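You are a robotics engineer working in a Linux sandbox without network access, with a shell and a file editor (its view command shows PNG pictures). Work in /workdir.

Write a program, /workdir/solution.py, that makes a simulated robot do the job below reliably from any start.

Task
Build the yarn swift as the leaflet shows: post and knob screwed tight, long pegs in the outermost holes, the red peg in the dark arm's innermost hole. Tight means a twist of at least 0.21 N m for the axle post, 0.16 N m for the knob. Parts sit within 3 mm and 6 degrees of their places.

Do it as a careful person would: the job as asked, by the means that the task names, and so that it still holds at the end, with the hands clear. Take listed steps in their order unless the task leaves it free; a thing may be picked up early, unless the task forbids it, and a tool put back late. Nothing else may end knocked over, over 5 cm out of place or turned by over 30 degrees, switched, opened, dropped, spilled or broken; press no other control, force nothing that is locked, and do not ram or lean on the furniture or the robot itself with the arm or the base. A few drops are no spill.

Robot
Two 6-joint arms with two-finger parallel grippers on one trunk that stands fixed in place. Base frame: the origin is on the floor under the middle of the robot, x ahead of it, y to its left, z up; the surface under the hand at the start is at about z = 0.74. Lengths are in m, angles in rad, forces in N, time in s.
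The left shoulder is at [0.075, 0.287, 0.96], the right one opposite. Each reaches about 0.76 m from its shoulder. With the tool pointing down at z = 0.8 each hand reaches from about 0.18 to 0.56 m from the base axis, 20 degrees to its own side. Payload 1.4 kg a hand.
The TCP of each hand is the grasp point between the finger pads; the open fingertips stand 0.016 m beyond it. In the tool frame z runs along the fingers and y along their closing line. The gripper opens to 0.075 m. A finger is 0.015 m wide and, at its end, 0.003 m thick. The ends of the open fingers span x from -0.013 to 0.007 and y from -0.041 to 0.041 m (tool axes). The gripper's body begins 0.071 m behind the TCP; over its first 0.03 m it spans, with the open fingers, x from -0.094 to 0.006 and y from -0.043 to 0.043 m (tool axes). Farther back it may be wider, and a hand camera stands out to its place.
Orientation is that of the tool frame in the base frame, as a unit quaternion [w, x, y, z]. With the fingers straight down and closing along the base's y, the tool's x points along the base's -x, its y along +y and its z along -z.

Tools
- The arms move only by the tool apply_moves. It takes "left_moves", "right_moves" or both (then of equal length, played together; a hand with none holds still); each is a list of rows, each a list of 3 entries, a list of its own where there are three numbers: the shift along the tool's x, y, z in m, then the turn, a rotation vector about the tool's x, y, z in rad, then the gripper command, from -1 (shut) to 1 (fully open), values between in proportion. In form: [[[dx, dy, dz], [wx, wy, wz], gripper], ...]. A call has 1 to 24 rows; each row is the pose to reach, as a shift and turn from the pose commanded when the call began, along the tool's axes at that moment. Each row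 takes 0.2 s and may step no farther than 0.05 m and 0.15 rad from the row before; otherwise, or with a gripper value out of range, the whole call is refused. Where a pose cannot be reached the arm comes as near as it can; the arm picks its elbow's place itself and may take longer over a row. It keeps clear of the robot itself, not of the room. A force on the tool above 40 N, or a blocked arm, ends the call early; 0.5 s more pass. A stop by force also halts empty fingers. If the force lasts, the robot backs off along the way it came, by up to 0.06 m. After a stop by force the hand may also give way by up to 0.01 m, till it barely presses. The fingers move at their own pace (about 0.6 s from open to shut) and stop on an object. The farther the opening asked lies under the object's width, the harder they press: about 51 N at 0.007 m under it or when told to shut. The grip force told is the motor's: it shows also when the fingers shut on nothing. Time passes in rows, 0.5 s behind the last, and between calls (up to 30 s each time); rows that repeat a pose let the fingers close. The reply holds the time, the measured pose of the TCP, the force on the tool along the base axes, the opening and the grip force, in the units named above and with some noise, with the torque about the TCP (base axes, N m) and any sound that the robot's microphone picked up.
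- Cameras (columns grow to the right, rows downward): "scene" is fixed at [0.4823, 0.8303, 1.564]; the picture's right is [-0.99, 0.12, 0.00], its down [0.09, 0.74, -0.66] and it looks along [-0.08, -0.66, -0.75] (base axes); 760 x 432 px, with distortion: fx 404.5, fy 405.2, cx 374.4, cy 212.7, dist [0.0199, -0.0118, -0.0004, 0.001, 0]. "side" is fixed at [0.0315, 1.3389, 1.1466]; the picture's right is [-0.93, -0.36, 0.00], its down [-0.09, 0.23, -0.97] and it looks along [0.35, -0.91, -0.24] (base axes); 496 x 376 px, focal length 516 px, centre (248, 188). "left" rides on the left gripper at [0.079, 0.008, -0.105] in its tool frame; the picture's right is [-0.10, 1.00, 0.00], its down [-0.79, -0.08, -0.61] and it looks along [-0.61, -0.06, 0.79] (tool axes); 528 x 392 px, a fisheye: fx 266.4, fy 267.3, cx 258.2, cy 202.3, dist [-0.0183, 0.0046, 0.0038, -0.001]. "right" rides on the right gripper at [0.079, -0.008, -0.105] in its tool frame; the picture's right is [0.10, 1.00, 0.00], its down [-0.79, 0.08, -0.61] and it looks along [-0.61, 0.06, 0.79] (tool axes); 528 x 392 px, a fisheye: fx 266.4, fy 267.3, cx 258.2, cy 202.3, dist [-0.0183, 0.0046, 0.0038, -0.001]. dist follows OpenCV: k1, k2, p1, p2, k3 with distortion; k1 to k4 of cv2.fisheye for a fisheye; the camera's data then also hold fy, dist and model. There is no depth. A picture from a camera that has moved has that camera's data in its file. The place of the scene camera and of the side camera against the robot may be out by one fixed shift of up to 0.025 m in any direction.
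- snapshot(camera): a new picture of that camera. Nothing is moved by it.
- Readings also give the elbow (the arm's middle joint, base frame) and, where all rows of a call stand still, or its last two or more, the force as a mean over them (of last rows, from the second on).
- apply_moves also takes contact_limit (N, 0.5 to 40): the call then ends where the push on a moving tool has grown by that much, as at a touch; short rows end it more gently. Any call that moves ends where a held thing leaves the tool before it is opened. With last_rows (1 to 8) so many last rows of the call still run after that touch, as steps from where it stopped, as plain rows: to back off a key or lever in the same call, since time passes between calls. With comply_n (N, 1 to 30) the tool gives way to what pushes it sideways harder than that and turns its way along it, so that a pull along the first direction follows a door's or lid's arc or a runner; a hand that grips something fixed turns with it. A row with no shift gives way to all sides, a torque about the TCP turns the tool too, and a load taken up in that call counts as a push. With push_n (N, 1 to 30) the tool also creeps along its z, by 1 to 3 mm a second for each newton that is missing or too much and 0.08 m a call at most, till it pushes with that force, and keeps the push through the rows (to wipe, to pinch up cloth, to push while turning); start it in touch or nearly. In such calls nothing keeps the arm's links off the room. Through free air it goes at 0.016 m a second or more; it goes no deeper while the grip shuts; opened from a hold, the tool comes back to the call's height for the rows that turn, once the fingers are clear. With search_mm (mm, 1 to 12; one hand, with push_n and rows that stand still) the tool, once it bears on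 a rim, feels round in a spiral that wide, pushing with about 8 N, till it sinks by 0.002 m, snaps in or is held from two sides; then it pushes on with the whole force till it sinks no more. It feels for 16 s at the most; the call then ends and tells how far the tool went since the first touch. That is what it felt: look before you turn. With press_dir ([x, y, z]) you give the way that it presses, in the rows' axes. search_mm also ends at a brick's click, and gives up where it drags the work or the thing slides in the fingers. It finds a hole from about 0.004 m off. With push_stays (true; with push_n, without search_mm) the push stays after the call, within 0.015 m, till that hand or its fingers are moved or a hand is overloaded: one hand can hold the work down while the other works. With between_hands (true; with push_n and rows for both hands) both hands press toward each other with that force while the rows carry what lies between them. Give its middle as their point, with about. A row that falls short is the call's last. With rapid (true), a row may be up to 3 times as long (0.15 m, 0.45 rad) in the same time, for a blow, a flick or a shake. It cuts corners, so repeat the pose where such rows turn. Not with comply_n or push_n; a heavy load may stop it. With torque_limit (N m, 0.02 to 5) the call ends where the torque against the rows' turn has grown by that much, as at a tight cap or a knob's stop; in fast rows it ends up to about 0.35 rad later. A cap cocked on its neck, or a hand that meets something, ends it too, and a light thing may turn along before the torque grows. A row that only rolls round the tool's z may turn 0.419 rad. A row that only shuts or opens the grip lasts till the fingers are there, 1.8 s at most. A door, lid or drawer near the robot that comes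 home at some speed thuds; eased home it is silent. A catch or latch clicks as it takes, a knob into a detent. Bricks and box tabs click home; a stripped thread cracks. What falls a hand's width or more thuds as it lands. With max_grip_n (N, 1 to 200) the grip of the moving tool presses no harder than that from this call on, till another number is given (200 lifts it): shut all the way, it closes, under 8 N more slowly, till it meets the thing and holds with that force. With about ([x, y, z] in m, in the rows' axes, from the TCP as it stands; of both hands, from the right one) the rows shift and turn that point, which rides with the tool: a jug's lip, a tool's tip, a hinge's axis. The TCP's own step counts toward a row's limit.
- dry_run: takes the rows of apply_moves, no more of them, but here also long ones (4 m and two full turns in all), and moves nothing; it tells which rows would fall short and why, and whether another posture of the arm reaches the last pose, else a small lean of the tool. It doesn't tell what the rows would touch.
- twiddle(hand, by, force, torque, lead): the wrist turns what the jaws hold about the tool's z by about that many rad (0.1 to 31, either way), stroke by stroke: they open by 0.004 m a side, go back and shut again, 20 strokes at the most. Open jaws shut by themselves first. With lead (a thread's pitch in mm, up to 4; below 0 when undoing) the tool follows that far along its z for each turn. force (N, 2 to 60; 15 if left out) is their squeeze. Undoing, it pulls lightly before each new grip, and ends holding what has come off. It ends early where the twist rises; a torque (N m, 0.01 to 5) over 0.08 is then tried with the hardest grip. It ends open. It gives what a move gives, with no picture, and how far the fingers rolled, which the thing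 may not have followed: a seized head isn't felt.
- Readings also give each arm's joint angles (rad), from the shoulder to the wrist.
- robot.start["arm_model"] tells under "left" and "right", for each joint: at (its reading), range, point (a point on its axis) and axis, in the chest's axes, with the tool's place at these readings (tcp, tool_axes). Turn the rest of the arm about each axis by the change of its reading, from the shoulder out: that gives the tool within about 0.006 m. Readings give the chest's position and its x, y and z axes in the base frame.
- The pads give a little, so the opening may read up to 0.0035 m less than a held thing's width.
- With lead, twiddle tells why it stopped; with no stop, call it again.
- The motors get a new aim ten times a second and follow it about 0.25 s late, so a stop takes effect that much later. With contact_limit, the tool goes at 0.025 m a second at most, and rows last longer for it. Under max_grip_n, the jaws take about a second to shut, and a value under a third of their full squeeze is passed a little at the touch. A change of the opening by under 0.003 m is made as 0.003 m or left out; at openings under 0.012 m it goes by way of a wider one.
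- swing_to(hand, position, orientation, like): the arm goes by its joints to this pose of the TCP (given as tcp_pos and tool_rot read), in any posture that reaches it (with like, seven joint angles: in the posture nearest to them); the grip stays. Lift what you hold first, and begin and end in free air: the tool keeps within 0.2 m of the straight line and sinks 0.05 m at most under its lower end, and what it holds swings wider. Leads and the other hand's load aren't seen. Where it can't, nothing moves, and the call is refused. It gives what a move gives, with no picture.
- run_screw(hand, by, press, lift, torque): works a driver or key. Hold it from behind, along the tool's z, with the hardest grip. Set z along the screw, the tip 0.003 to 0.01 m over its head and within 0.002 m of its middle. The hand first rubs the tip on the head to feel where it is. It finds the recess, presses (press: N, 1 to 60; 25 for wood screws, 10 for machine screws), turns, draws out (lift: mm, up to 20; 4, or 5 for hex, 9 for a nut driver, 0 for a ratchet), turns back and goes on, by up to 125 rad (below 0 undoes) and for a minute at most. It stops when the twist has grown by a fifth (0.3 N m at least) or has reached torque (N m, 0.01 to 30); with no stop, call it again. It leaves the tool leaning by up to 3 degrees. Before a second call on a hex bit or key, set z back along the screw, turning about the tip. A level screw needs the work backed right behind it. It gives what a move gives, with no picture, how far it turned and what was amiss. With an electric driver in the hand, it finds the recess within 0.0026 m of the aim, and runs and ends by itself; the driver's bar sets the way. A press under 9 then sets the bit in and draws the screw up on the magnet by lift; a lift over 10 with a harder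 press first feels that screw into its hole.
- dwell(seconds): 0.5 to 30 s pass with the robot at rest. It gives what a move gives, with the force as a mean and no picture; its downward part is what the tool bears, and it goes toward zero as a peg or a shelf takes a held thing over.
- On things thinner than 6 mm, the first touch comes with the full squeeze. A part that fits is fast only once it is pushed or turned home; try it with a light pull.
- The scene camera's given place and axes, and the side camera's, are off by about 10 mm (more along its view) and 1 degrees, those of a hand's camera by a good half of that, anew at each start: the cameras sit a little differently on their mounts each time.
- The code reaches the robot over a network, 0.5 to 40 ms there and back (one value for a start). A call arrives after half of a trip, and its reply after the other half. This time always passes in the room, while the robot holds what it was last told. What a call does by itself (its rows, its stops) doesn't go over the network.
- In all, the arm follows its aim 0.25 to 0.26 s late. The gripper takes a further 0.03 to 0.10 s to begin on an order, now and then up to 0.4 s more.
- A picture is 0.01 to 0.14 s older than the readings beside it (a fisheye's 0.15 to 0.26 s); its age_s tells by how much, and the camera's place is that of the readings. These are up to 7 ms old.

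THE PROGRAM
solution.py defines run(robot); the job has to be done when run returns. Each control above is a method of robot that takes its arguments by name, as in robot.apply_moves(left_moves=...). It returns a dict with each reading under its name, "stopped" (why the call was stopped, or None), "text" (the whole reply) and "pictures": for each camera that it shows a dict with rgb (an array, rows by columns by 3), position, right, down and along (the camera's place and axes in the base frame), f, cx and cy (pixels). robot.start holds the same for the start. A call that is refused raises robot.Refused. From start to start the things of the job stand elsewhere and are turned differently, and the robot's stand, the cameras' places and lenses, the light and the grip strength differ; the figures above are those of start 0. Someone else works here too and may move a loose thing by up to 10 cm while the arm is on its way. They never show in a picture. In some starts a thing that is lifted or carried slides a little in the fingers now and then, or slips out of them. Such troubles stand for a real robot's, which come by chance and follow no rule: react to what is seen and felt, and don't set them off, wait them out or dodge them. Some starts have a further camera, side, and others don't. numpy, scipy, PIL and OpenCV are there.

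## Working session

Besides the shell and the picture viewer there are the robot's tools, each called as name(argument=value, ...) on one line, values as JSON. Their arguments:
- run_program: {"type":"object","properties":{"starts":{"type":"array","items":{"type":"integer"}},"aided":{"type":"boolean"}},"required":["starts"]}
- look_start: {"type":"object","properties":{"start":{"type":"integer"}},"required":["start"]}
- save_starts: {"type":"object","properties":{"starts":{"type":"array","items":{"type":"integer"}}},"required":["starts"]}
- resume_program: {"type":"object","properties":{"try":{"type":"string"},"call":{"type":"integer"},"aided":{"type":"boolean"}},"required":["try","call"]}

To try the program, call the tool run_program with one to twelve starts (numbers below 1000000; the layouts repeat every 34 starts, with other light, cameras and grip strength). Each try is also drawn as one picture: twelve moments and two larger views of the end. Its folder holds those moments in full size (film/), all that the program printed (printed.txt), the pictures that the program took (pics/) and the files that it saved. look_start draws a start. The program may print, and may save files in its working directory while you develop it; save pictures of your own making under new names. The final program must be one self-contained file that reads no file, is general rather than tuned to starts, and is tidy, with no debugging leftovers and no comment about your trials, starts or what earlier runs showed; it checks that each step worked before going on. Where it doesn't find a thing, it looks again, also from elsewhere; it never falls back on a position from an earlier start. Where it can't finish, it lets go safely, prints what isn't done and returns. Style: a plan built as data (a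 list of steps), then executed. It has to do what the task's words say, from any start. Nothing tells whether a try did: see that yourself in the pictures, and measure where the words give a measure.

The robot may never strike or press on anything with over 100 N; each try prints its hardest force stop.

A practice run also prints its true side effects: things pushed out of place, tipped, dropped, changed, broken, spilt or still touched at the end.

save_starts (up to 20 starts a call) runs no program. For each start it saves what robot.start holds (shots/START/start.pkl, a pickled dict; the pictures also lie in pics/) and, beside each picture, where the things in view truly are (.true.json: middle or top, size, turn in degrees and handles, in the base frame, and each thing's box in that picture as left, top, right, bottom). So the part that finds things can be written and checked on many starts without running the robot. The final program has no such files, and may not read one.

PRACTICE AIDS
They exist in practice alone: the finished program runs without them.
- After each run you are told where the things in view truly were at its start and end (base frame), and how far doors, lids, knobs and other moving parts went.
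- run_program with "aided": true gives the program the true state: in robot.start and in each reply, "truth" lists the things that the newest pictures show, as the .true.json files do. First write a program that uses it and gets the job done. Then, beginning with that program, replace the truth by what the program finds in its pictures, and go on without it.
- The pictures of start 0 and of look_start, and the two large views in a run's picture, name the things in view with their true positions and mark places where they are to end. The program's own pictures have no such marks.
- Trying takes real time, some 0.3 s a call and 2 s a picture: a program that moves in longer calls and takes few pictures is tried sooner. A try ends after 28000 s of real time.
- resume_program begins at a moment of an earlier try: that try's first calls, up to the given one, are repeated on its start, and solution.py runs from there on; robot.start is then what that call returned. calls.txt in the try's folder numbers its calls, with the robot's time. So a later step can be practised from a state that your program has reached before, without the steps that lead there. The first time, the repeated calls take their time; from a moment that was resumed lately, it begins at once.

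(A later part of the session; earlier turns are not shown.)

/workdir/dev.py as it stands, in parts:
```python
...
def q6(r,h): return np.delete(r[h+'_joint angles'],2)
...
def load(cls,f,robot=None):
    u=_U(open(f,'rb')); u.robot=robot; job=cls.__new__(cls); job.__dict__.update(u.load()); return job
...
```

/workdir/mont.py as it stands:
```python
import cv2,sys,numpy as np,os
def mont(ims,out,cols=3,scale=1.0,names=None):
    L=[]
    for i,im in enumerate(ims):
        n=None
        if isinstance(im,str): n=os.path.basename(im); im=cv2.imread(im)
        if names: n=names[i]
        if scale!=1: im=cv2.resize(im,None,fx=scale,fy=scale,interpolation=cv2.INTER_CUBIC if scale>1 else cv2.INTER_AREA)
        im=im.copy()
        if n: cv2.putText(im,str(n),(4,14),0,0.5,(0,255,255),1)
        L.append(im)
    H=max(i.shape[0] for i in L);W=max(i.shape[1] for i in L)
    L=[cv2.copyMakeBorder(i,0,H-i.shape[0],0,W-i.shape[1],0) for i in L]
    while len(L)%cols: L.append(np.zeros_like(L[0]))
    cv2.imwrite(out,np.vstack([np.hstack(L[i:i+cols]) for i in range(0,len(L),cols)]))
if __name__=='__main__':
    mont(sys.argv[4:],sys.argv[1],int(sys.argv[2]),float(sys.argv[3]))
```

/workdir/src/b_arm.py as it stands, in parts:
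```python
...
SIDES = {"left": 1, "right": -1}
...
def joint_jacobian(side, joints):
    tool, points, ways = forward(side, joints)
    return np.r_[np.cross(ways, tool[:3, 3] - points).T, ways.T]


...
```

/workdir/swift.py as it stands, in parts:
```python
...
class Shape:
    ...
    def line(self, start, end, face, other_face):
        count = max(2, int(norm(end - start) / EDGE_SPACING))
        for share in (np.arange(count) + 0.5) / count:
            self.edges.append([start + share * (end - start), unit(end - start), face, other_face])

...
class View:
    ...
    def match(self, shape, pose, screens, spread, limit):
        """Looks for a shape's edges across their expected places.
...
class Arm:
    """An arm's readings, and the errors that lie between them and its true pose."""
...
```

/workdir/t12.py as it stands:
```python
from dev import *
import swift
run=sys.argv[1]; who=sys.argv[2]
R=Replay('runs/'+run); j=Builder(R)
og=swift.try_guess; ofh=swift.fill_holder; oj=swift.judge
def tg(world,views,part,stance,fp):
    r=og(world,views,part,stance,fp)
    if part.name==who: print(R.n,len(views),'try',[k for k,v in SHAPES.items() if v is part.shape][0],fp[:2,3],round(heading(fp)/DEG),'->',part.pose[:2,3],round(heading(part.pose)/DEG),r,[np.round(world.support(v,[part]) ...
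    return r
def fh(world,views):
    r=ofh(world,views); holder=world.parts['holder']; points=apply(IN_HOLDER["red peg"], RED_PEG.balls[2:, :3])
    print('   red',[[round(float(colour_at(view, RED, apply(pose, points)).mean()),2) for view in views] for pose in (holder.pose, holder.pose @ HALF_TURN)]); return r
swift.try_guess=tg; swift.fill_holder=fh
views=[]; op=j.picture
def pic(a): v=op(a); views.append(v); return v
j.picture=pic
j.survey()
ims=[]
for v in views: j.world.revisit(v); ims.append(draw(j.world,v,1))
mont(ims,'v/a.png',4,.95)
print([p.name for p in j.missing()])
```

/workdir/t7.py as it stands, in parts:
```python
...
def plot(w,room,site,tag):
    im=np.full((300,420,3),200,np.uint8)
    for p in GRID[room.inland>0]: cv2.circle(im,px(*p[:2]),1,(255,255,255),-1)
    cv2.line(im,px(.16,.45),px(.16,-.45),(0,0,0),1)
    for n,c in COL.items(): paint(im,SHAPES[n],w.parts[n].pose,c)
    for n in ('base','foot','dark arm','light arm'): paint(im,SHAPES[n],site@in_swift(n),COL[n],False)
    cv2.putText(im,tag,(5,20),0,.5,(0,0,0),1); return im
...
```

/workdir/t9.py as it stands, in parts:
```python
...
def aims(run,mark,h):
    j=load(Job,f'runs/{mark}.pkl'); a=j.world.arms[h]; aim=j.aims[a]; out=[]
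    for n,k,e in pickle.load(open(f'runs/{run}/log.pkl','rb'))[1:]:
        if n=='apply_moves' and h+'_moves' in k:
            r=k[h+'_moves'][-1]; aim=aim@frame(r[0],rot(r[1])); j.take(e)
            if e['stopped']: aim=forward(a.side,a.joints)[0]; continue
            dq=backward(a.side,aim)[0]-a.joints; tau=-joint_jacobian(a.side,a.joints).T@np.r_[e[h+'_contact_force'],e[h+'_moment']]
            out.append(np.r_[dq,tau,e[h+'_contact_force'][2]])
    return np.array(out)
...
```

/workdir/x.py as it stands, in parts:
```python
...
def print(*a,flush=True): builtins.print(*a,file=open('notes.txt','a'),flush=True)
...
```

```bash
cd /workdir && cat > t13.py <<'EOF'
import sys,pickle,re,numpy as np
run=sys.argv[1]; a,b=map(int,sys.argv[2:4]) if len(sys.argv)>3 else (0,9999)
L=pickle.load(open(f'runs/{run}/log.pkl','rb'))
for l in open(f'runs/{run}/notes.txt'):
    m=re.match(r'\[(\d+)\] (press|up|seat long|seat red)',l)
    if m and a<=int(m[1])<=b:
        tr=L[int(m[1])][2].get('truth') or []
        g=lambda n:[(t['centre'][2],t['tilt'],t['yaw']) for t in tr if t['name']==n]
        print(l.strip()[:95].ljust(96),'base',g('swift base'),'dark',g('dark arm'),'light',g('light arm'))
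EOF
python3 t13.py 032_start15 640 660; python3 t13.py 032_start20 595 607; echo; python3 t13.py 032_start5 685 704; echo; python3 t13.py 027_start14 | head -40; sed -n 95,168p src/c_shapes.py
```

```text
[649] press 11 [-6.3 -4.7 14.2 -1.6  0.7  0.3] [0.9 2.3 9. ]                                     base [(0.758, 0, 138.0)] dark [(0.828, 4, 66.0)] light [(0.828, 3, 157.0)]
[650] press 11 [-5.5 -4.  13.  -1.1  0.5  0.4] [-0.7 -0.5 14.8]                                  base [(0.758, 0, 138.0)] dark [(0.828, 4, 67.0)] light [(0.828, 4, 157.0)]
[651] press 11 [-5.1 -3.9 12.7 -0.9  0.4  0.3] [-1.  -1.7 15.1]                                  base [(0.758, 0, 138.0)] dark [(0.828, 4, 67.0)] light [(0.828, 4, 157.0)]
[652] press 17 [-7.5 -6.5  7.2 -1.3  1.  -0.1] [-0.4 -0.4 18.4]                                  base [(0.758, 0, 138.0)] dark [(0.828, 4, 67.0)] light [(0.828, 4, 157.0)]
[653] press 17 [-9.  -7.4  4.2 -1.4  1.2 -0. ] [-1.1 -2.6 20.9]                                  base [(0.758, 0, 138.0)] dark [(0.828, 4, 67.0)] light [(0.828, 4, 157.0)]
[654] press 17 [-8.5 -7.2  3.9 -1.3  1.  -0.1] [-0.6 -3.1 23. ]                                  base [(0.758, 0, 138.0)] dark [(0.828, 4, 67.0)] light [(0.828, 4, 157.0)]
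[655] press 17 [-8.2 -6.8  3.9 -1.3  1.  -0. ] [-2.1 -3.  23.3]                                  base [(0.758, 0, 138.0)] dark [(0.828, 4, 67.0)] light [(0.828, 4, 157.0)]
[656] press 23 [ -75.9 -102.   -70.1  -19.3   13.8   -3.4] [2.3 0.8 4.8]                         base [(0.833, 41, 129.0)] dark [(0.885, 44, 42.0)] light [(0.885, 44, 146.0)]
[599] press 11 [-10.4  -7.7  12.3  -1.7   2.1  -0.2] [-2.4 -1.6  9. ]                            base [(0.758, 0, -58.0)] dark [(0.828, 3, -130.0)] light [(0.828, 4, -41.0)]
[600] press 11 [-8.1 -5.1 11.6 -1.1  1.4 -0.3] [ 0.   0.9 13.2]                                  base [(0.758, 0, -58.0)] dark [(0.828, 4, -130.0)] light [(0.828, 4, -40.0)]
[601] press 17 [-11.9  -5.1   5.4  -0.8   2.   -0. ] [ 0.2  0.  18.8]                            base [(0.758, 0, -58.0)] dark [(0.828, 4, -130.0)] light [(0.828, 4, -39.0)]
[602] press 17 [-11.1  -4.5   4.4  -0.5   1.8  -0.1] [-0.6 -0.8 19.8]                            base [(0.759, 0, -58.0)] dark [(0.828, 4, -129.0)] light [(0.828, 4, -39.0)]
[603] press 17 [-10.5  -4.1   4.9  -0.5   1.7  -0.1] [-1.4 -0.9 20. ]                            base [(0.759, 0, -58.0)] dark [(0.828, 4, -129.0)] light [(0.828, 4, -39.0)]
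[604] press 17 [-10.   -4.9   4.4  -0.4   1.8  -0.2] [ 0.2  0.1 20.1]                            base [(0.759, 0, -58.0)] dark [(0.828, 4, -129.0)] light [(0.828, 4, -39.0)]
[605] press 23 [-0.2 -7.7 -7.  -1.2  0.7 -1. ] [ 3.2  2.  20.8]                                  base [(0.781, 11, -59.0)] dark [(0.849, 14, -129.0)] light [(0.849, 15, -40.0)]

[691] press 11 [-14.4  -9.2   7.6  -2.1   2.8  -0.1] [-0.1  0.6  9.1]                            base [(0.758, 0, -163.0)] dark [(0.828, 3, -147.0)] light [(0.828, 4, 121.0)]
[692] press 11 [-14.4  -8.3  -2.1  -1.9   2.6   0. ] [ 0.4 -0.3  9.6]                            base [(0.758, 0, -163.0)] dark [(0.828, 3, -147.0)] light [(0.828, 4, 122.0)]
[693] press 11 [-11.1  -6.6  -4.   -1.5   1.8   0.1] [-0.2  0.5 14. ]                            base [(0.758, 0, -163.0)] dark [(0.828, 4, -147.0)] light [(0.828, 4, 123.0)]
[694] press 11 [-9.4 -5.5 -4.  -1.3  1.5  0.1] [-0.8 -0.5 13.3]                                  base [(0.758, 0, -163.0)] dark [(0.828, 4, -147.0)] light [(0.828, 4, 123.0)]
[695] press 17 [-9.8 -5.6 -8.4 -1.   1.5  0.1] [-0.4 -0.8 18.7]                                  base [(0.758, 0, -163.0)] dark [(0.828, 4, -146.0)] light [(0.828, 4, 124.0)]
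[696] press 17 [-9.5 -5.9 -9.8 -1.   1.4  0.1] [-0.6 -1.2 20.4]                                  base [(0.759, 0, -163.0)] dark [(0.828, 4, -146.0)] light [(0.828, 4, 125.0)]
[697] press 17 [ -8.6  -5.1 -10.   -0.9   1.2   0.1] [-0.6 -0.2 20.5]                            base [(0.759, 0, -163.0)] dark [(0.828, 4, -146.0)] light [(0.828, 4, 125.0)]
[703] seat long peg 4 [ 0.  -0.2  0.1  0.6 -0.3  0. ] True [ 0.64 71.97]                         base [(0.758, 0, -163.0)] dark [(0.827, 0, -146.0)] light [(0.827, 0, 124.0)]

[506] press 11 [-5.2 -1.4 11.  -0.8  1.4 -0.2] [ 2.4 -0.4  8.4]                                  base [(0.758, 0, -148.0)] dark [(0.828, 3, 30.0)] light [(0.828, 3, -60.0)]
[507] press 11 [-5.3 -1.6  6.4 -0.9  1.4  0.1] [ 0.7  0.5 10.8]                                  base [(0.758, 0, -148.0)] dark [(0.828, 3, 30.0)] light [(0.828, 4, -60.0)]
[508] press 11 [-5.7 -1.6  2.7 -0.9  1.4  0.2] [ 0.3 -0.1 10.8]                                  base [(0.758, 0, -148.0)] dark [(0.828, 3, 30.0)] light [(0.828, 4, -61.0)]
[509] press 11 [-6.2 -1.8 -0.9 -0.9  1.4  0.1] [ 0.  -0.3 11.8]                                  base [(0.758, 0, -148.0)] dark [(0.828, 3, 30.0)] light [(0.828, 4, -61.0)]
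[510] press 11 [-6.2 -1.6 -2.1 -0.9  1.3  0.2] [ 1.2 -0.6 12.2]                                  base [(0.758, 0, -148.0)] dark [(0.828, 3, 30.0)] light [(0.828, 4, -61.0)]
[511] press 11 [-6.1 -1.7 -2.2 -0.9  1.3  0.2] [-0.2  0.5 13.4]                                  base [(0.758, 0, -148.0)] dark [(0.828, 3, 29.0)] light [(0.828, 4, -61.0)]
[512] press 17 [-6.8 -1.2 -4.5 -0.7  1.3  0.3] [ 0.7 -0.1 19.9]                                  base [(0.758, 0, -148.0)] dark [(0.828, 4, 29.0)] light [(0.828, 4, -61.0)]
[513] press 17 [-6.5 -1.2 -4.8 -0.7  1.2  0.3] [ 0.7  0.1 18.8]                                  base [(0.758, 0, -148.0)] dark [(0.828, 4, 29.0)] light [(0.828, 4, -61.0)]
[518] seat long peg 1 [-0.  -0.   0.  -0.4  0.3 -0. ] True [ 0.95 68.34]                         base [(0.758, 0, -148.0)] dark [(0.827, 0, 29.0)] light [(0.827, 0, -60.0)]
[538] press 11 [-5.1 -2.3  9.3 -0.4  1.7 -0.3] [-0.9 -0.2  6.1]                                  base [(0.758, 0, -148.0)] dark [(0.828, 3, 31.0)] light [(0.828, 3, -59.0)]
[539] press 11 [-5.2 -1.8  0.  -0.4  1.5 -0.2] [0.9 1.7 9.2]                                     base [(0.758, 0, -148.0)] dark [(0.828, 3, 31.0)] light [(0.828, 3, -59.0)]
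[540] press 11 [-3.4 -1.7 -1.7 -0.5  0.7  0.1] [-0.4  2.1 15.6]                                  base [(0.758, 0, -148.0)] dark [(0.828, 3, 31.0)] light [(0.828, 4, -59.0)]
[541] press 11 [-2.6 -1.3 -2.  -0.5  0.5  0.1] [ 0.  2. 15.]                                     base [(0.758, 0, -148.0)] dark [(0.828, 4, 31.0)] light [(0.828, 4, -59.0)]
[542] press 17 [-3.1 -1.2 -3.9 -0.5  0.2  0.4] [-1.4  1.2 19.4]                                  base [(0.758, 0, -148.0)] dark [(0.828, 4, 31.0)] light [(0.828, 4, -60.0)]
[543] press 17 [-3.  -1.  -4.  -0.5  0.2  0.4] [-1.1  1.6 21.2]                                  base [(0.758, 0, -148.0)] dark [(0.828, 4, 31.0)] light [(0.828, 4, -60.0)]
[547] seat long peg 2 [0.1 0.1 0.1 0.1 0.5 0. ] True [ 0.93 70.1 ]                               base [(0.758, 0, -148.0)] dark [(0.827, 0, 30.0)] light [(0.827, 0, -60.0)]
[567] press 11 [-4.5  1.9 13.3  0.2  1.   0.3] [ 0.1 -0.4  8.6]                                  base [(0.758, 0, -148.0)] dark [(0.828, 4, 31.0)] light [(0.828, 3, -59.0)]
[568] press 11 [-2.1  1.2 12.2  0.2  0.3  0.1] [ 1.9  0.7 12.7]                                  base [(0.758, 0, -148.0)] dark [(0.828, 4, 30.0)] light [(0.828, 4, -60.0)]
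[569] press 11 [-1.6  0.5 11.8  0.   0.2  0.2] [-0.6  0.8 13.2]                                  base [(0.758, 0, -148.0)] dark [(0.828, 4, 30.0)] light [(0.828, 4, -60.0)]
[570] press 17 [-2.7 -1.3  9.2 -0.4  0.4 -0. ] [-0.4  0.5 17.9]                                  base [(0.758, 0, -148.0)] dark [(0.828, 4, 30.0)] light [(0.828, 4, -60.0)]
[571] press 17 [-2.8 -1.5  8.3 -0.5  0.5  0. ] [ 0.2  0.8 19.4]                                  base [(0.758, 0, -148.0)] dark [(0.828, 4, 30.0)] light [(0.828, 4, -60.0)]
[572] press 17 [-2.7 -1.4  8.2 -0.5  0.4 -0.1] [ 0.2 -0.2 19.1]                                  base [(0.758, 0, -148.0)] dark [(0.828, 4, 30.0)] light [(0.828, 4, -60.0)]
[574] up -1.1 0.018                                                                              base [(0.758, 0, -148.0)] dark [(0.827, 0, 31.0)] light [(0.827, 0, -60.0)]
[579] press 11 [-5.6  1.6 -2.3  0.3  1.9 -0.1] [0.9 0.1 6.3]                                     base [(0.758, 0, -148.0)] dark [(0.828, 4, 32.0)] light [(0.828, 3, -59.0)]
[580] press 11 [-2.6 -0.3 -5.4 -0.5  0.5 -0.4] [ 1.   1.5 13.2]                                  base [(0.758, 0, -148.0)] dark [(0.828, 4, 32.0)] light [(0.828, 4, -59.0)]
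[581] press 11 [-2.  -0.8 -5.9 -0.6  0.4 -0.4] [ 0.9  2.  14.9]                                  base [(0.758, 0, -148.0)] dark [(0.828, 4, 31.0)] light [(0.828, 4, -59.0)]
[582] press 17 [-3.3 -2.4 -9.3 -0.9  0.5 -0.2] [-0.5  0.6 17.3]                                  base [(0.758, 0, -148.0)] dark [(0.828, 4, 31.0)] light [(0.828, 4, -60.0)]
[583] press 17 [ -4.5  -3.2 -10.7  -1.    0.7  -0.2] [ 0.6  0.5 19.4]                            base [(0.758, 0, -148.0)] dark [(0.828, 4, 31.0)] light [(0.828, 4, -60.0)]
[584] press 17 [ -4.6  -3.7 -11.1  -1.1   0.7  -0.2] [ 0.   0.8 21.3]                            base [(0.758, 0, -148.0)] dark [(0.828, 4, 31.0)] light [(0.828, 4, -60.0)]
[589] seat long peg 3 [0.2 0.1 0.1 0.7 0.1 0. ] True [ 0.96 71.  ]                               base [(0.758, 0, -148.0)] dark [(0.827, 0, 31.0)] light [(0.827, 0, -60.0)]
[621] press 11 [-5.7 -0.7  9.4  0.3  1.9 -0.5] [0.8 0.9 7.9]                                     base [(0.758, 0, -148.0)] dark [(0.828, 3, -57.0)] light [(0.827, 3, -146.0)]
[622] press 11 [-4.6 -0.3  4.2  0.1  1.2 -0.1] [ 0.2  0.6 11.5]                                  base [(0.758, 0, -148.0)] dark [(0.828, 4, -57.0)] light [(0.828, 3, -146.0)]
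[623] press 11 [-4.2 -0.3 -1.1  0.1  1.1 -0.1] [-0.4 -0.3 11.5]                                  base [(0.758, 0, -148.0)] dark [(0.828, 4, -57.0)] light [(0.828, 3, -146.0)]
[624] press 11 [-3.8 -0.1 -3.  -0.1  1.   0.1] [-1.   1.3 13.3]                                  base [(0.758, 0, -148.0)] dark [(0.828, 4, -57.0)] light [(0.828, 4, -146.0)]
[625] press 11 [-3.   0.4 -3.1  0.1  0.8  0.1] [-0.3  2.1 14.4]                                  base [(0.758, 0, -148.0)] dark [(0.828, 4, -57.0)] light [(0.828, 4, -146.0)]
[626] press 17 [-2.8  0.6 -5.2  0.   0.3  0.5] [-0.3  1.4 20.1]                                  base [(0.758, 0, -148.0)] dark [(0.828, 4, -57.0)] light [(0.828, 4, -147.0)]
[627] press 17 [-2.6  0.9 -5.4  0.1  0.3  0.5] [-2.1  1.2 20.9]                                  base [(0.758, 0, -148.0)] dark [(0.828, 4, -57.0)] light [(0.828, 4, -147.0)]
[632] seat long peg 4 [0.  0.2 0.1 0.2 0.8 0. ] True [ 0.65 71.96]                               base [(0.758, 0, -148.0)] dark [(0.827, 0, -58.0)] light [(0.827, 0, -147.0)]
[655] press 11 [-2.5  1.   9.9 -0.4  0.7  0.5] [ 0.2 -0.3  8.3]                                  base [(0.758, 0, -148.0)] dark [(0.828, 3, -58.0)] light [(0.827, 3, -148.0)]
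[656] press 11 [-2.3  1.   5.5 -0.2  0.8  0.4] [0.7 0.3 9.8]                                     base [(0.758, 0, -148.0)] dark [(0.828, 3, -58.0)] light [(0.827, 3, -148.0)]
    def __init__(self, colour, length, width, height, notch=0, holes=(), stud=0.0):
        super().__init__(colour)
        self.length, self.width, self.height = length, width, height
        end, side, middle = length / 2, width / 2, height / 2
        cut = [(side, height), (side, middle), (-side, middle), (-side, height)] if notch else []
        profile = [(-end, 0), (end, 0), (end, height)] + cut + [(-end, height)]
        if notch < 0:
            profile = [(-x, height - z) for x, z in profile]
        corners = np.array([(x, 0, z) for x, z in profile])
        faces = unit(np.cross(Y, np.roll(corners, -1, 0) - corners))
        for i, corner in enumerate(corners):
            self.line(corner - side * Y, corner + side * Y, faces[i - 1], faces[i])
            for way in (Y, -Y):
                self.line(corners[i - 1] + side * way, corner + side * way, faces[i - 1], way)
        for x, radius in holes:
            self.ring(x * X + (middle if notch > 0 and x == 0 else height) * Z, radius, Z, True)
        self.solids = [(0, 0, middle, end, side, middle, 0)]
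        if notch:
            self.solids = [(sign * (end + side) / 2, 0, middle, (end - side) / 2, side, middle, 0)
                           for sign in (1, -1)]
            self.solids.append((0, 0, middle - notch * middle / 2, end, side, middle / 2, 0))
        if stud:
            self.solids.append((0, 0, stud / 2, 4 * MM, 4 * MM, stud / 2, 4 * MM))
        for y in (side - middle, middle - side):
            self.balls += [(x, y, middle, middle) for x in strung([middle - end], [end - middle], 0.02)[:, 0]]
        self.stances = [Stance(frame(), length, width, (2 * MM, height - 2 * MM))]
        self.finish()


class Turned(Shape):
    """A part that is round about z: sections of radius, lower and upper end; a ball as head."""
    round = True

    def __init__(self, colour, sections, hole=0.0, head=0.0):
        super().__init__(colour)
        self.height = sections[-1][2] + 2 * head
        for radius, low, high in sections:
            self.flanks.append((radius, low, high))
            self.solids.append((0, 0, (low + high) / 2, radius, radius, (high - low) / 2, radius))
            if radius > 4 * MM and colour is not BLACK:
                self.ring(low * Z, radius, -Z)
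            if radius > 4 * MM and not head:
                self.ring(high * Z, radius, Z)
            size = min(radius, (high - low) / 2)
            rim = spins(2, np.arange(8 if size < radius else 1) * PI / 4)[..., 0] * (radius - size)
            for height in np.unique(strung([low + size], [high - size], 0.012)):
                self.balls += [(x, y, height, size) for x, y, _ in rim]
        if hole:
            self.ring(self.height * Z, hole, Z, True)
        if head:
            self.heads.append((head, self.height - head))
            self.balls.append((0, 0, self.height - head, head))
            self.solids.append((0, 0, self.height - head) + (0.75 * head,) * 4)
        radius, low, high = max(sections)
        self.width, self.body = 2 * radius, (low, high)
        self.stances = [Stance(frame(), 0, self.width, (low + MM, high - MM))] * (low == 0)
        if self.height > self.width:
            self.stances.append(Stance(frame((-(low + high) / 2, 0, radius), LYING), high - low,
                                       self.width, (0.6 * radius, 1.4 * radius)))
        self.finish()


OUTER_HOLE, INNER_HOLE = 0.19, 0.075
ARM_HOLES = [(0, 4.5 * MM)] + [(sign * x, 5 * MM) for sign in (1, -1) for x in (OUTER_HOLE, 0.16, 0.13)]
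BASE = Bar(WOOD, 0.3, 0.04, 0.024, 1, stud=0.036)
FOOT = Bar(WOOD, 0.3, 0.04, 0.024, -1, [(0, 4.5 * MM)])
DARK_ARM = Bar(WALNUT, 0.42, 0.032, 0.02, 1, ARM_HOLES)
LIGHT_ARM = Bar(MAPLE, 0.42, 0.032, 0.02, -1, ARM_HOLES)
HOLDER = Bar(BEECH, 0.27, 0.05, 0.022)
WASHER = Turned(WHITE, [(0.02, 0, 0.008)], 4.5 * MM)
KNOB = Turned(BLACK, [(0.0167, 0, 0.02)], 4 * MM)
POST = Turned(WOOD, [(0.015, 0, 0.045), (0.004, 0.045, 0.082), (0.003, 0.082, 0.0945)])
LONG_PEG = Turned(WOOD, [(0.0045, 0, 0.017), (0.008, 0.017, 0.102)], head=0.0075)
RED_PEG = Turned(RED, [(0.0045, 0, 0.017), (0.008, 0.017, 0.052)], head=0.0075)
```

```bash
cd /workdir && cat src/b_arm.py | sed -n 1,107p; cat > t14.py <<'EOF'
from dev import *
import re,matplotlib; matplotlib.use('Agg'); import matplotlib.pyplot as plt
fig,ax=plt.subplots(1,2,figsize=(18,9))
for d in sorted(glob.glob('runs/027_*')+glob.glob('runs/032_*')):
    L=pickle.load(open(d+'/log.pkl','rb')); seq=[]; last=0
    def flush():
        if seq:
            a=np.array(seq); ax[0].plot(a[:,0],a[:,1],'.-',lw=.4); ax[1].plot(a[:,0],a[:,2],'.-',lw=.4); seq.clear()
    for l in open(d+'/notes.txt'):
        m=re.match(r'\[(\d+)\] press (\d+) \[(.*?)\]',l)
        if m:
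            n=int(m[1]); name,k,e=L[n]; h='left' if 'left_moves' in k else 'right'; q=q6(e,h); J=joint_jacobian(SIDES[h],q)[:3]; F=np.array(e[h+'_contact_force'])
            if n!=last+1: flush()
            last=n; z=float(m[3].split()[2]); dz=J[2]@(Arm.USUAL[2]*(J.T@F))*1000
            if z>-30: seq.append((F[2],z,z+dz))
    flush()
for a in ax: a.grid(); a.set_ylim(-15,28)
plt.tight_layout(); plt.savefig('v/a.png',dpi=90)
EOF
python3 t14.py
```

```text
# ---------------------------------------------------------------- the robot's build

SIDES = {"left": 1, "right": -1}
UPPER_ARM, FOREARM, CRANK = 0.264, math.hypot(0.245, 0.06), math.atan2(0.06, 0.245)
WRIST_DROP = 0.074
WRIST_TO_TCP = np.array([0.044, 0, 0.1663])
LOWEST = np.array([-2.583, -1.536, 0.035, -1.536, 0.035, -2.059])
HIGHEST = np.array([3.019, 2.059, 3.054, 1.536, 3.107, 2.059])
JOINT_STIFFNESS = np.array([80, 75, 70, 9, 9, 9])
FULL_GAP = 0.075
SHELF = np.array([-0.04, 0, 0.8275, 0.2, 0.45, 0.0275, 0])
MAST = np.array([-0.05, 0, 1.3, 0.11, 0.11, 0.6, 0])
MOUNTS = {
    1: frame((0.0793, 0.008, -0.105), rot([-0.4964, -0.5476, 1.6013])),
    -1: frame((0.0793, -0.008, -0.105), rot([-0.5335, -0.4841, 1.4150])),
}
# Outline of the two fingers as a hand's camera sees it: x, distance behind the pad, z.
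FINGER_OUTLINES = MM * np.array([
    [[-79.9, 4.17, -68.2], [-17.5, -0.13, 0.33], [-4.33, -0.23, 14.64], [7.66, 0.87, 16.46],
     [6.54, 7.13, -12.78], [6.47, 24.38, -53.98], [6.1, 25.15, -62.8]],
    [[-65.8, 3.33, -52.4], [-12.8, -0.1, 6.02], [1.98, -0.08, 16.02], [6.48, 2.2, 16.09],
     [6.18, 7.61, -12.46], [5.66, 23.65, -50.02], [4.05, 24.89, -67.3]]])
# Balls that fill a finger (y counts from its pad) and the rest of a hand: x, y, z, radius.
FINGER_BALLS = MM * np.array(
    [(x, y, z, r) for xs, y, z, r in [
        ((-2, 4), 1.5, 13.5, 3), ((-10, 2), 2.5, 4, 4), ((-20, -9, 2), 3, -8, 5),
        ((-34, -17, -1), 6, -25, 7), ((-48, -26, -4), 10, -42, 10),
        ((-63, -35, -7), 13, -60, 13)] for x in xs])
BODY_BALLS = MM * np.array(
    [(x, y, -87, 18) for x in (-78, -44, -10) for y in (-28, 0, 28)]
    + [(-44, 0, -125, 40), (-44, 0, -166, 40), (-85, 0, -166, 35),
       (15, 0, -125, 18), (50, 0, -125, 18), (88, 0, -117, 23)])
# Balls along the links: from which joint, how far toward the next, radius.
LINK_BALLS = [(3, 0, 0.045), (2, 0.75, 0.04), (2, 0.5, 0.045), (2, 0.25, 0.05), (2, 0, 0.05),
              (1, 0.7, 0.045), (1, 0.35, 0.045), (1, 0, 0.055), (0, 0, 0.055)]
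# Masses of the links, placed in the same way.
LINK_MASSES = [(1, 0.49, 1.2), (2, 0.49, 1.0), (3, 0.3, 0.45), (4, 0, 0.4)]


def forward(side, joints):
    """Tool frames, and points and directions of the six joints' axes, for joint angles."""
    slew, shoulder, elbow, pitch, yaw, roll = np.moveaxis(joints, -1, 0)
    plane = spins(2, -side * slew)
    out = plane[..., 0]

    def link(length, angle):
        return length * (np.sin(angle)[..., None] * out + np.cos(angle)[..., None] * Z)

    slope = shoulder + elbow + pitch - PI
    root = np.array([0.06, 0.3 * side, 0.96]) + 0 * out
    points = [root - 0.06 * Z, root + 0.02 * out]
    points.append(points[-1] + link(UPPER_ARM, shoulder))
    points.append(points[-1] + link(FOREARM, shoulder + elbow - CRANK))
    points += [points[-1] - link(WRIST_DROP, slope)] * 2
    pitched = plane @ spins(1, slope)
    yawed = pitched @ spins(0, side * (yaw - PI / 2))
    axes = yawed @ spins(2, side * roll) @ DOWN
    ways = [-side * plane[..., 2]] + [plane[..., 1]] * 3
    ways += [side * pitched[..., 0], side * yawed[..., 2]]
    return (frame(points[-1] + axes @ WRIST_TO_TCP, axes),
            np.stack(points, -2), np.stack(ways, -2))


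def backward(side, tools):
    """Joint angles for tool frames, and the cosine of the elbow's bend (over 1: too far)."""
    wrist = apply(tools, -WRIST_TO_TCP) - [0.06, 0.3 * side, 0.96]
    bearing = np.arctan2(wrist[..., 1], wrist[..., 0])
    axes = spins(2, -bearing) @ tools[..., :3, :3]
    yaw = np.arcsin(np.clip(axes[..., 1, 2], -1, 1))
    slope = np.arctan2(-axes[..., 0, 2], -axes[..., 2, 2])
    out = norm(wrist[..., :2]) - 0.02 + WRIST_DROP * np.sin(slope)
    up = wrist[..., 2] + WRIST_DROP * np.cos(slope)
    stretch = (out ** 2 + up ** 2 - UPPER_ARM ** 2 - FOREARM ** 2) / (2 * UPPER_ARM * FOREARM)
    bend = np.arccos(np.clip(stretch, -1, 1))
    shoulder = np.arctan2(out, up) - np.arctan2(FOREARM * np.sin(bend),
                                                UPPER_ARM + FOREARM * np.cos(bend))
    rest = spins(0, -yaw) @ spins(1, -slope) @ axes @ DOWN
    joints = [-side * bearing, shoulder, bend + CRANK, slope + PI - shoulder - bend - CRANK,
              PI / 2 + side * yaw, side * np.arctan2(rest[..., 1, 0], rest[..., 0, 0])]
    return np.stack(joints, -1), stretch


def along_links(points, table):
    return np.stack([points[..., i, :] * (1 - share) + points[..., i + 1, :] * share
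                     for i, share, _ in table], -2)


def gravity_torques(side, joints):
    tools, points, ways = forward(side, joints)
    centres = np.concatenate([along_links(points, LINK_MASSES),
                              apply(tools, [[-0.039, 0, -0.086]])], -2)
    weights = 9.81 * np.array([mass for _, _, mass in LINK_MASSES] + [0.6])
    borne = np.arange(5) + 1 >= np.arange(6)[:, None]
    levers = ((centres[..., None, :, :] - points[..., None, :]) * (borne * weights)[..., None]).sum(-2)
    return (ways * np.cross(levers, -Z)).sum(-1)


def joint_jacobian(side, joints):
    tool, points, ways = forward(side, joints)
    return np.r_[np.cross(ways, tool[:3, 3] - points).T, ways.T]


def hand_balls(gap):
    finger = FINGER_BALLS + [0, gap / 2, 0, 0]
    return np.r_[finger, finger * [1, -1, 1, 1], BODY_BALLS]Traceback (most recent call last):
  File "/workdir/t14.py", line 2, in <module>
    import re,matplotlib; matplotlib.use('Agg'); import matplotlib.pyplot as plt
    ^^^^^^^^^^^^^^^^^^^^
ModuleNotFoundError: No module named 'matplotlib'
```

View /workdir/v/a.png

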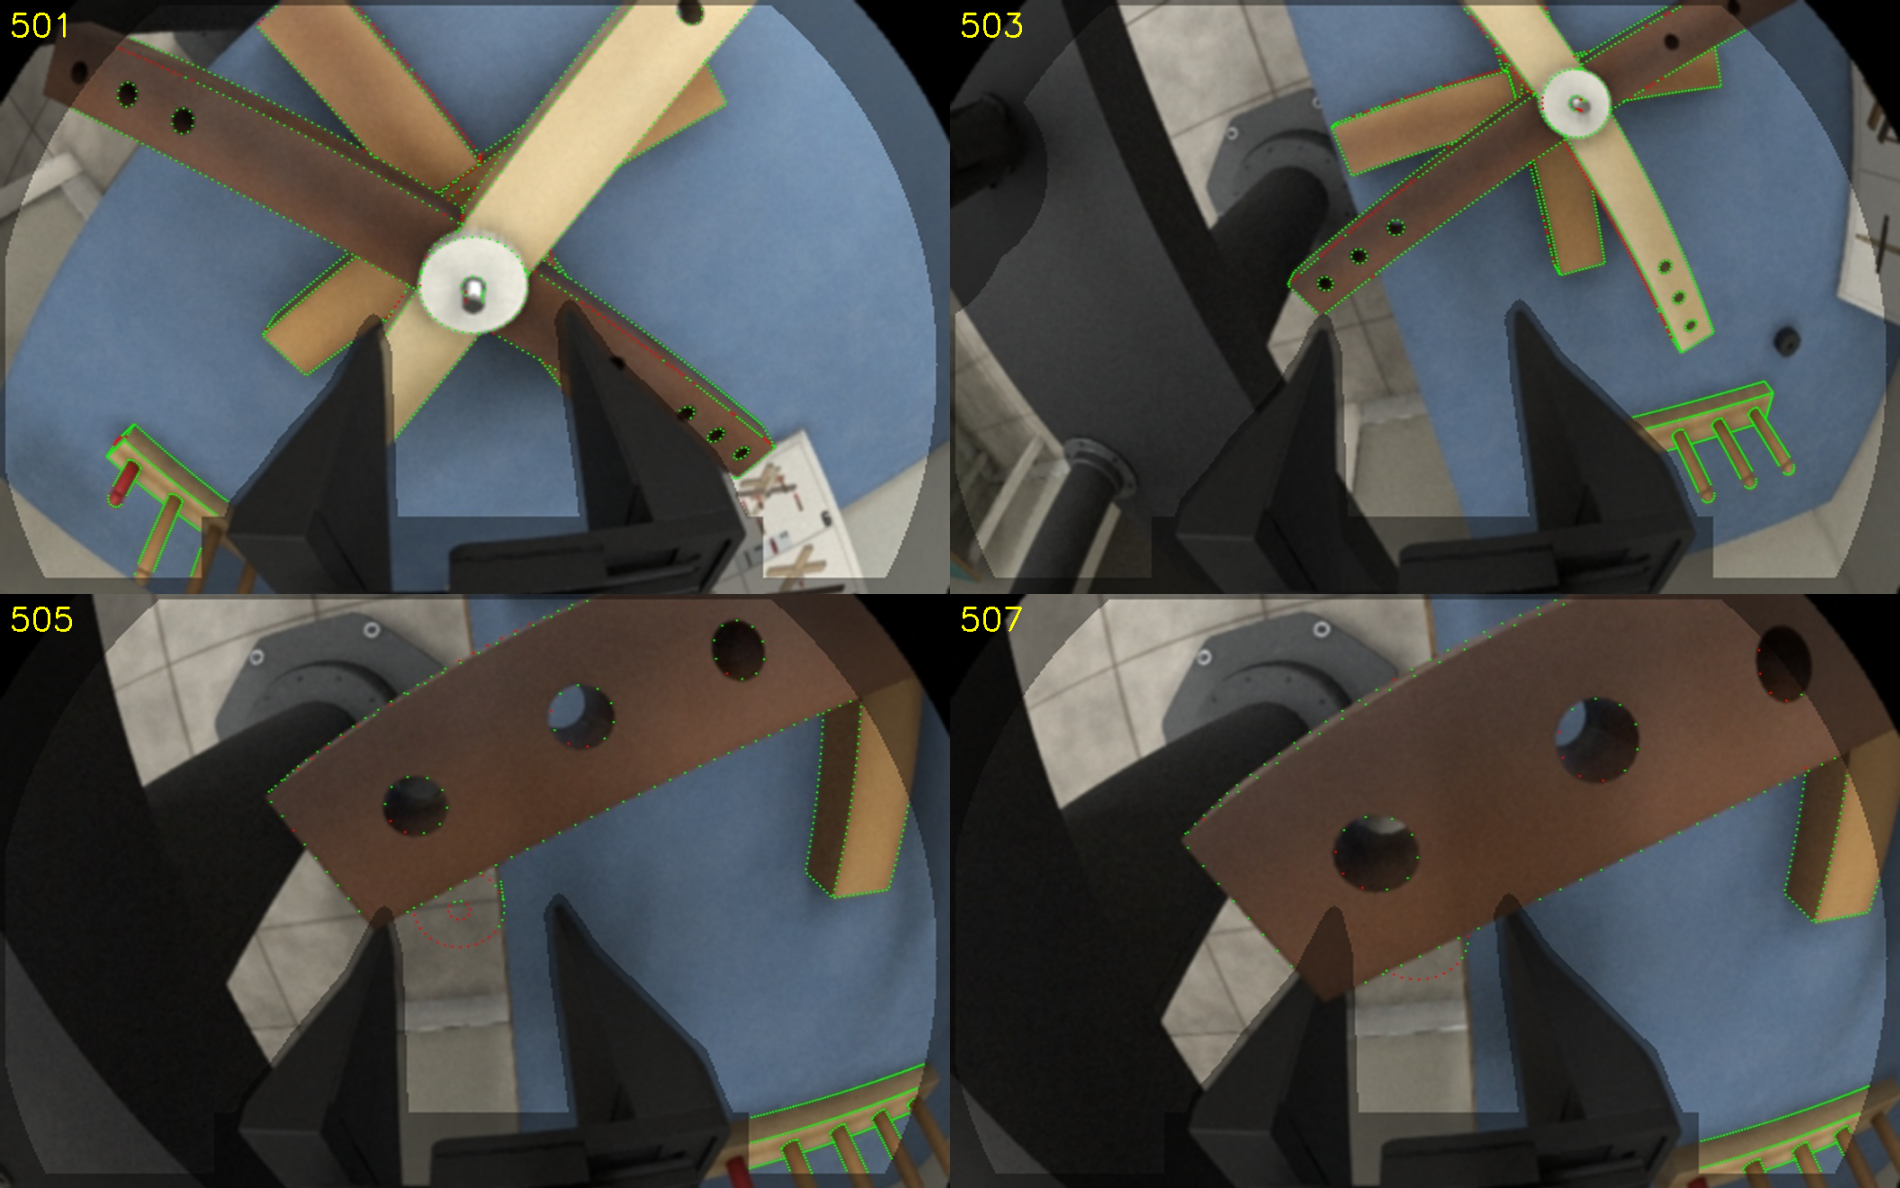

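```bash
cd /workdir && cat > t14.py <<'EOF'
from dev import *
import re
im=np.full((900,1800,3),255,np.uint8); rng=np.random.default_rng(0)
P=lambda k,f,z:(int(k*900+30+f*30),int(600-z*20))
for k in (0,1):
    for z in range(-15,30,5): cv2.line(im,P(k,0,z),P(k,28,z),(200,200,200)); cv2.putText(im,str(z),P(k,-.9,z),0,.5,(0,0,0))
    for f in range(0,30,5): cv2.line(im,P(k,f,-15),P(k,f,30),(200,200,200)); cv2.putText(im,str(f),P(k,f,-14),0,.5,(0,0,0))
for d in sorted(glob.glob('runs/027_*')+glob.glob('runs/032_*')):
    L=pickle.load(open(d+'/log.pkl','rb')); seq=[]; last=0
    def flush():
        if seq:
            c=rng.integers(0,200,3).tolist()
            for k in (0,1):
                p=np.array([P(k,s[0],s[1+k]) for s in seq],np.int32); cv2.polylines(im,[p],False,c,1,cv2.LINE_AA); cv2.circle(im,p[-1].tolist(),4,c,-1)
            seq.clear()
    for l in open(d+'/notes.txt'):
        m=re.match(r'\[(\d+)\] press (\d+) \[(.*?)\]',l)
        if m:
            n=int(m[1]); name,k,e=L[n]; h='left' if 'left_moves' in k else 'right'; q=q6(e,h); J=joint_jacobian(SIDES[h],q)[:3]; F=np.array(e[h+'_contact_force'])
            if n!=last+1: flush()
            last=n; z=float(m[3].split()[2]); dz=J[2]@(Arm.USUAL[2]*(J.T@F))*1000
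            if z>-30: seq.append((F[2],z,z+dz))
    flush()
cv2.imwrite('v/a.png',im)
EOF
python3 t14.py
```

```text
(no output)
```

View /workdir/v/a.png

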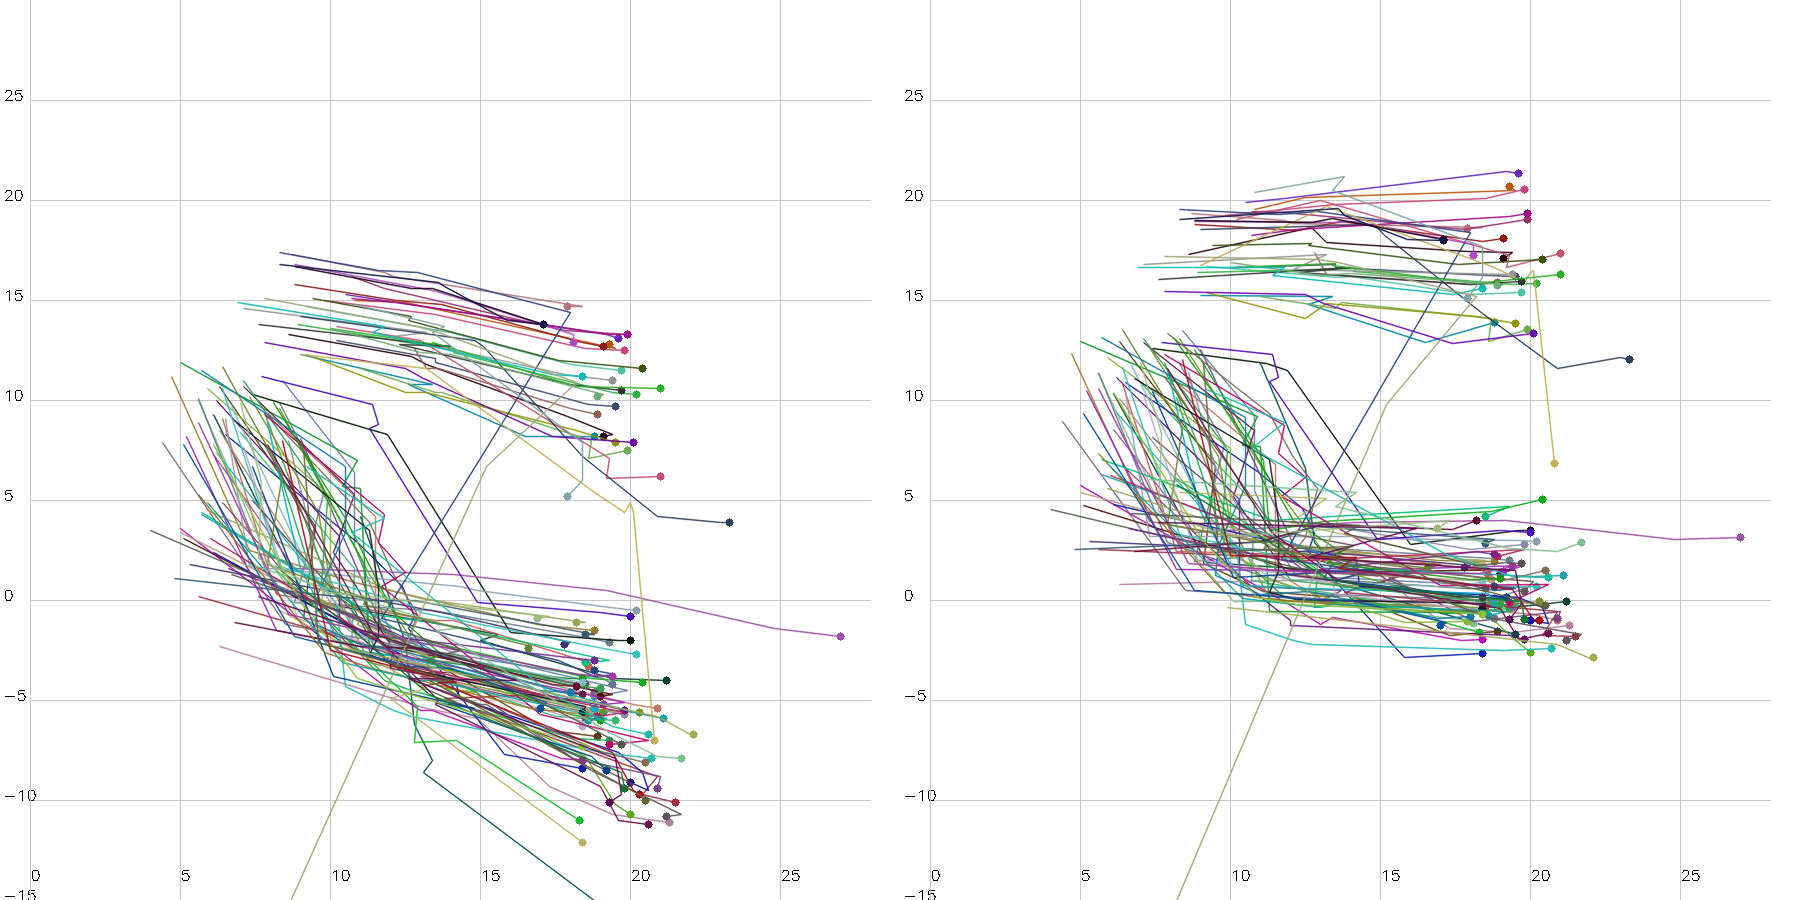

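```bash
cd /workdir && export OMP_NUM_THREADS=1; python3 t12.py 032_start13 knob | cut -c1-200 | grep -v red; cat src/g_space.py
```

```text
29 3 try knob [0.11 0.31] 0 -> [0.11 0.31] 0 (np.False_, np.float32(-0.3626274)) [[0, 0], [0, 0], [0, 0]]
29 3 try knob [0.115 0.36 ] 0 -> [0.115 0.36 ] 0 (np.False_, np.float32(-0.1383093)) [[0, 0], [0, 0], [0, 0]]
29 3 try knob [ 0.5   -0.325] 0 -> [ 0.499 -0.323] 0 (np.False_, np.float64(-9.803019256543516)) [[0.0, 13.4], [0.42, 13.4], [0.35, 10.48]]
29 3 try knob [0.32  0.005] 0 -> [0.32  0.003] 0 (np.False_, np.float64(-25.308475034860358)) [[0.0, 14.96], [0.15, 17.46], [0.57, 14.96]]
29 3 try knob [ 0.02  -0.595] 0 -> [ 0.02  -0.595] 0 (np.False_, np.float32(-0.2707327)) [[0, 0], [0, 0], [0, 0]]
29 3 try knob [0.115 0.44 ] 0 -> [0.115 0.44 ] 0 (np.False_, np.float32(-0.15960418)) [[0, 0], [0, 0], [0, 0]]
['knob']


# ---------------------------------------------------------------- free space and paths

FINGERS = 2 * len(FINGER_BALLS)
TRANSIT_MARGIN = 0.025
# How far the leaflet leans back, at least, for its height.
LEAFLET_SLOPE = 0.4
# The robot keeps its hands, as it reads them, this far from its shelf.
SHELF_GUARD = 0.016
# How far the hand goes for a radian of each joint, roughly.
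JOINT_REACH = np.array([0.5, 0.5, 0.4, 0.25, 0.25, 0.2])


class Room:
    """Where the table's top was seen. What lies beyond it counts as wall or leaflet."""

    def __init__(self):
        self.table = np.zeros(GRID.shape[:2], bool)
        self.map_edges()

    def add(self, view):
        blue, = from_above(view, 0, view.likeness(BLUE))
        self.table |= ndimage.binary_opening(blue > 0.5, iterations=2)

    def map_edges(self, parts=()):
        table = self.table.copy()
        for part in parts:
            for solid in part.shape.solids:
                table |= distance_to(apply(inv(part.pose), GRID + 0.008 * Z), solid) < 0.012
        table = ndimage.binary_fill_holes(ndimage.binary_closing(table, iterations=4))
        x, y = GRID[..., 0], GRID[..., 1]
        near = (x < 0.5) & (y > -0.38) & (y < 0.58) | (x < 0.32) & (y > -0.42) & (y < 0.7)
        hull = cv2.convexHull(cv2.findNonZero(np.uint8(table | near)))
        self.inland, self.to_leaflet, self.to_wall = (
            CELL * ndimage.distance_transform_edt(area)
            for area in (table, table | near, cv2.fillPoly(np.uint8(0 * near), [hull], 1)))

    def may_be_table(self, point):
        return not self.table.any() or self.read(self.to_leaflet, point) > 0

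    def around(self, points):
        foot = points - LEAFLET_SLOPE * np.clip(points[..., 2:] - TABLE, 0, 0.3) * X
        return np.minimum(self.read(self.to_wall, points), self.read(self.to_leaflet, foot))

    @staticmethod
    def read(distances, points):
        cells = ((points[..., :2] - GRID[0, 0, :2]) / CELL).round().astype(int)
        cells = np.clip(cells, 0, np.subtract(distances.shape, 1))
        return distances[cells[..., 0], cells[..., 1]]


class Space:
    """All that an arm and its load have to keep clear of."""

    def __init__(self, room, parts, postures=()):
        self.room, self.things = room, [(part.shape, part.pose) for part in parts]
        self.arm_balls = {arm.side: arm.balls(joints) for arm, joints in postures}

    def around(self, balls, enough=0.06):
        """Distance of each ball from the parts, the robot's trunk and the room."""
        centres, radii = balls[..., :3], balls[..., 3]
        distance = np.min([distance_to(centres, SHELF), distance_to(centres, MAST), self.room.around(centres)], 0)
        for shape, pose in self.things:
            local = apply(inv(pose), centres)
            near = distance_to(local, shape.bounds) < np.minimum(distance, radii + enough)
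            for solid in shape.solids if near.any() else ():
                distance[near] = np.minimum(distance[near], distance_to(local[near], solid))
        return np.minimum(distance - radii, enough)

    def clearance(self, arm, joints, gap=None, load=None, grazing=0.0):
        """Least distance to anything, for each posture. The fingers may graze the table."""
        balls = arm.balls(joints, gap)
        moving, own, hand = balls[:, :-4], balls[:, -4:], balls[:, :-len(LINK_BALLS)]
        if load:
            held = apply(arm.tool_at(joints) @ load.local, load.shape.balls[:, :3])
            held = np.concatenate([held, 0 * held[..., :1] + load.shape.balls[:, 3:]], -1)
            moving, hand = np.concatenate([moving, held], 1), np.concatenate([hand, held], 1)
        height = moving[..., 2] - moving[..., 3] - TABLE
        height[:, :FINGERS] += grazing * (height[:, :FINGERS] > -1.5 * MM)
        around = self.around(moving)
        around[:, :FINGERS] += grazing / 10
        least = [np.minimum(around, height).min(1), apart(hand, own)]
        as_read = apply(forward(arm.side, joints)[0], hand_balls(arm.gap if gap is None else gap)[:, :3])
        least.append((distance_to(as_read, SHELF) - balls[:, :as_read.shape[1], 3]).min(1) - SHELF_GUARD)
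        least.append(apart(moving, self.arm_balls[-arm.side][None]) - 0.012)
        return np.min(least, 0)


def apart(balls, others):
    here, there = balls[..., :3], others[..., :3]
    squares = (here ** 2).sum(2)[..., None] + (there ** 2).sum(2)[:, None] - 2 * here @ there.swapaxes(1, 2)
    return (np.sqrt(np.abs(squares)) - balls[:, :, None, 3] - others[:, None, :, 3]).min((1, 2))


def freedom(joints, stretch):
    """The angle that is left to the nearest joint limit or to an elbow too straight to feel with."""
    limits = np.minimum(joints - LOWEST, HIGHEST - joints).min(-1)
    elbow = (np.arccos(np.clip(stretch, -1, 1)) - 0.2) / 2.5
    return np.minimum(np.minimum(limits, elbow), 2.5 - joints[..., 2])


def through(postures, spacing=0.012):
    legs = [np.linspace(a, b, 2 + int(norm((b - a) * JOINT_REACH) / spacing))[1:]
            for a, b in zip(postures, postures[1:])]
    return np.concatenate([postures[:1]] + legs)


def find_path(space, arm, goal, gap, load, random):
    """Postures from the present one to the goal: straight, over the top, or by a detour."""
    ends = np.array([arm.joints, goal])
    at_ends = space.clearance(arm, ends, gap, load) - 2 * MM

    def raised(heights):
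        joints = arm.joints_for(shifted(arm.tool_at(ends), np.outer(heights, Z)))[0]
        return np.clip(joints, LOWEST + [0.03, 0.03, 0.5, 0.03, 0.03, 0.03], HIGHEST - 0.03)

    def detour(scatter):
        tops = raised(random.uniform(0, 0.16, 2))
        middle = tops[0] + random.uniform(0, 1, 6) * (tops[1] - tops[0])
        middle += random.normal(0, scatter, 6) * [1, 0.7, 0.7, 0.3, 0.2, 2]
        return np.array([ends[0], tops[0], np.clip(middle, LOWEST + 0.03, HIGHEST - 0.03), tops[1], ends[1]])

    def routes():
        yield ends
        for height in (0.03, 0.06, 0.1, 0.14):
            yield np.insert(ends, 1, raised([height, height]), 0)
        yield from sorted(map(detour, np.linspace(0.1, 0.6, 500)),
                          key=lambda route: norm(np.diff(route, axis=0) * JOINT_REACH).sum())

    best = (-np.inf, None)
    for route in routes():
        path = through(route)
        gone = np.r_[0, np.cumsum(norm(np.diff(path, axis=0) * JOINT_REACH))]
        margin = np.minimum(at_ends[0] + 0.15 * gone, at_ends[1] + 0.15 * (gone[-1] - gone))
        margin = np.minimum(margin, TRANSIT_MARGIN)
        spare = (space.clearance(arm, path[::3], gap, load) - margin[::3]).min()
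        if spare > best[0] and path[:, 2].max() < max(2.5, ends[:, 2].max() + 0.01):
            clearance = space.clearance(arm, path, gap, load)
            spare = (clearance - margin).min()
            if spare >= 0:
                return path
            if spare > best[0] and clearance.min() > min(0.008, at_ends.min()):
                best = spare, path
    if best[1] is None:
        raise Trouble(f"no free way for the {arm.name} arm")
    return best[1]
```

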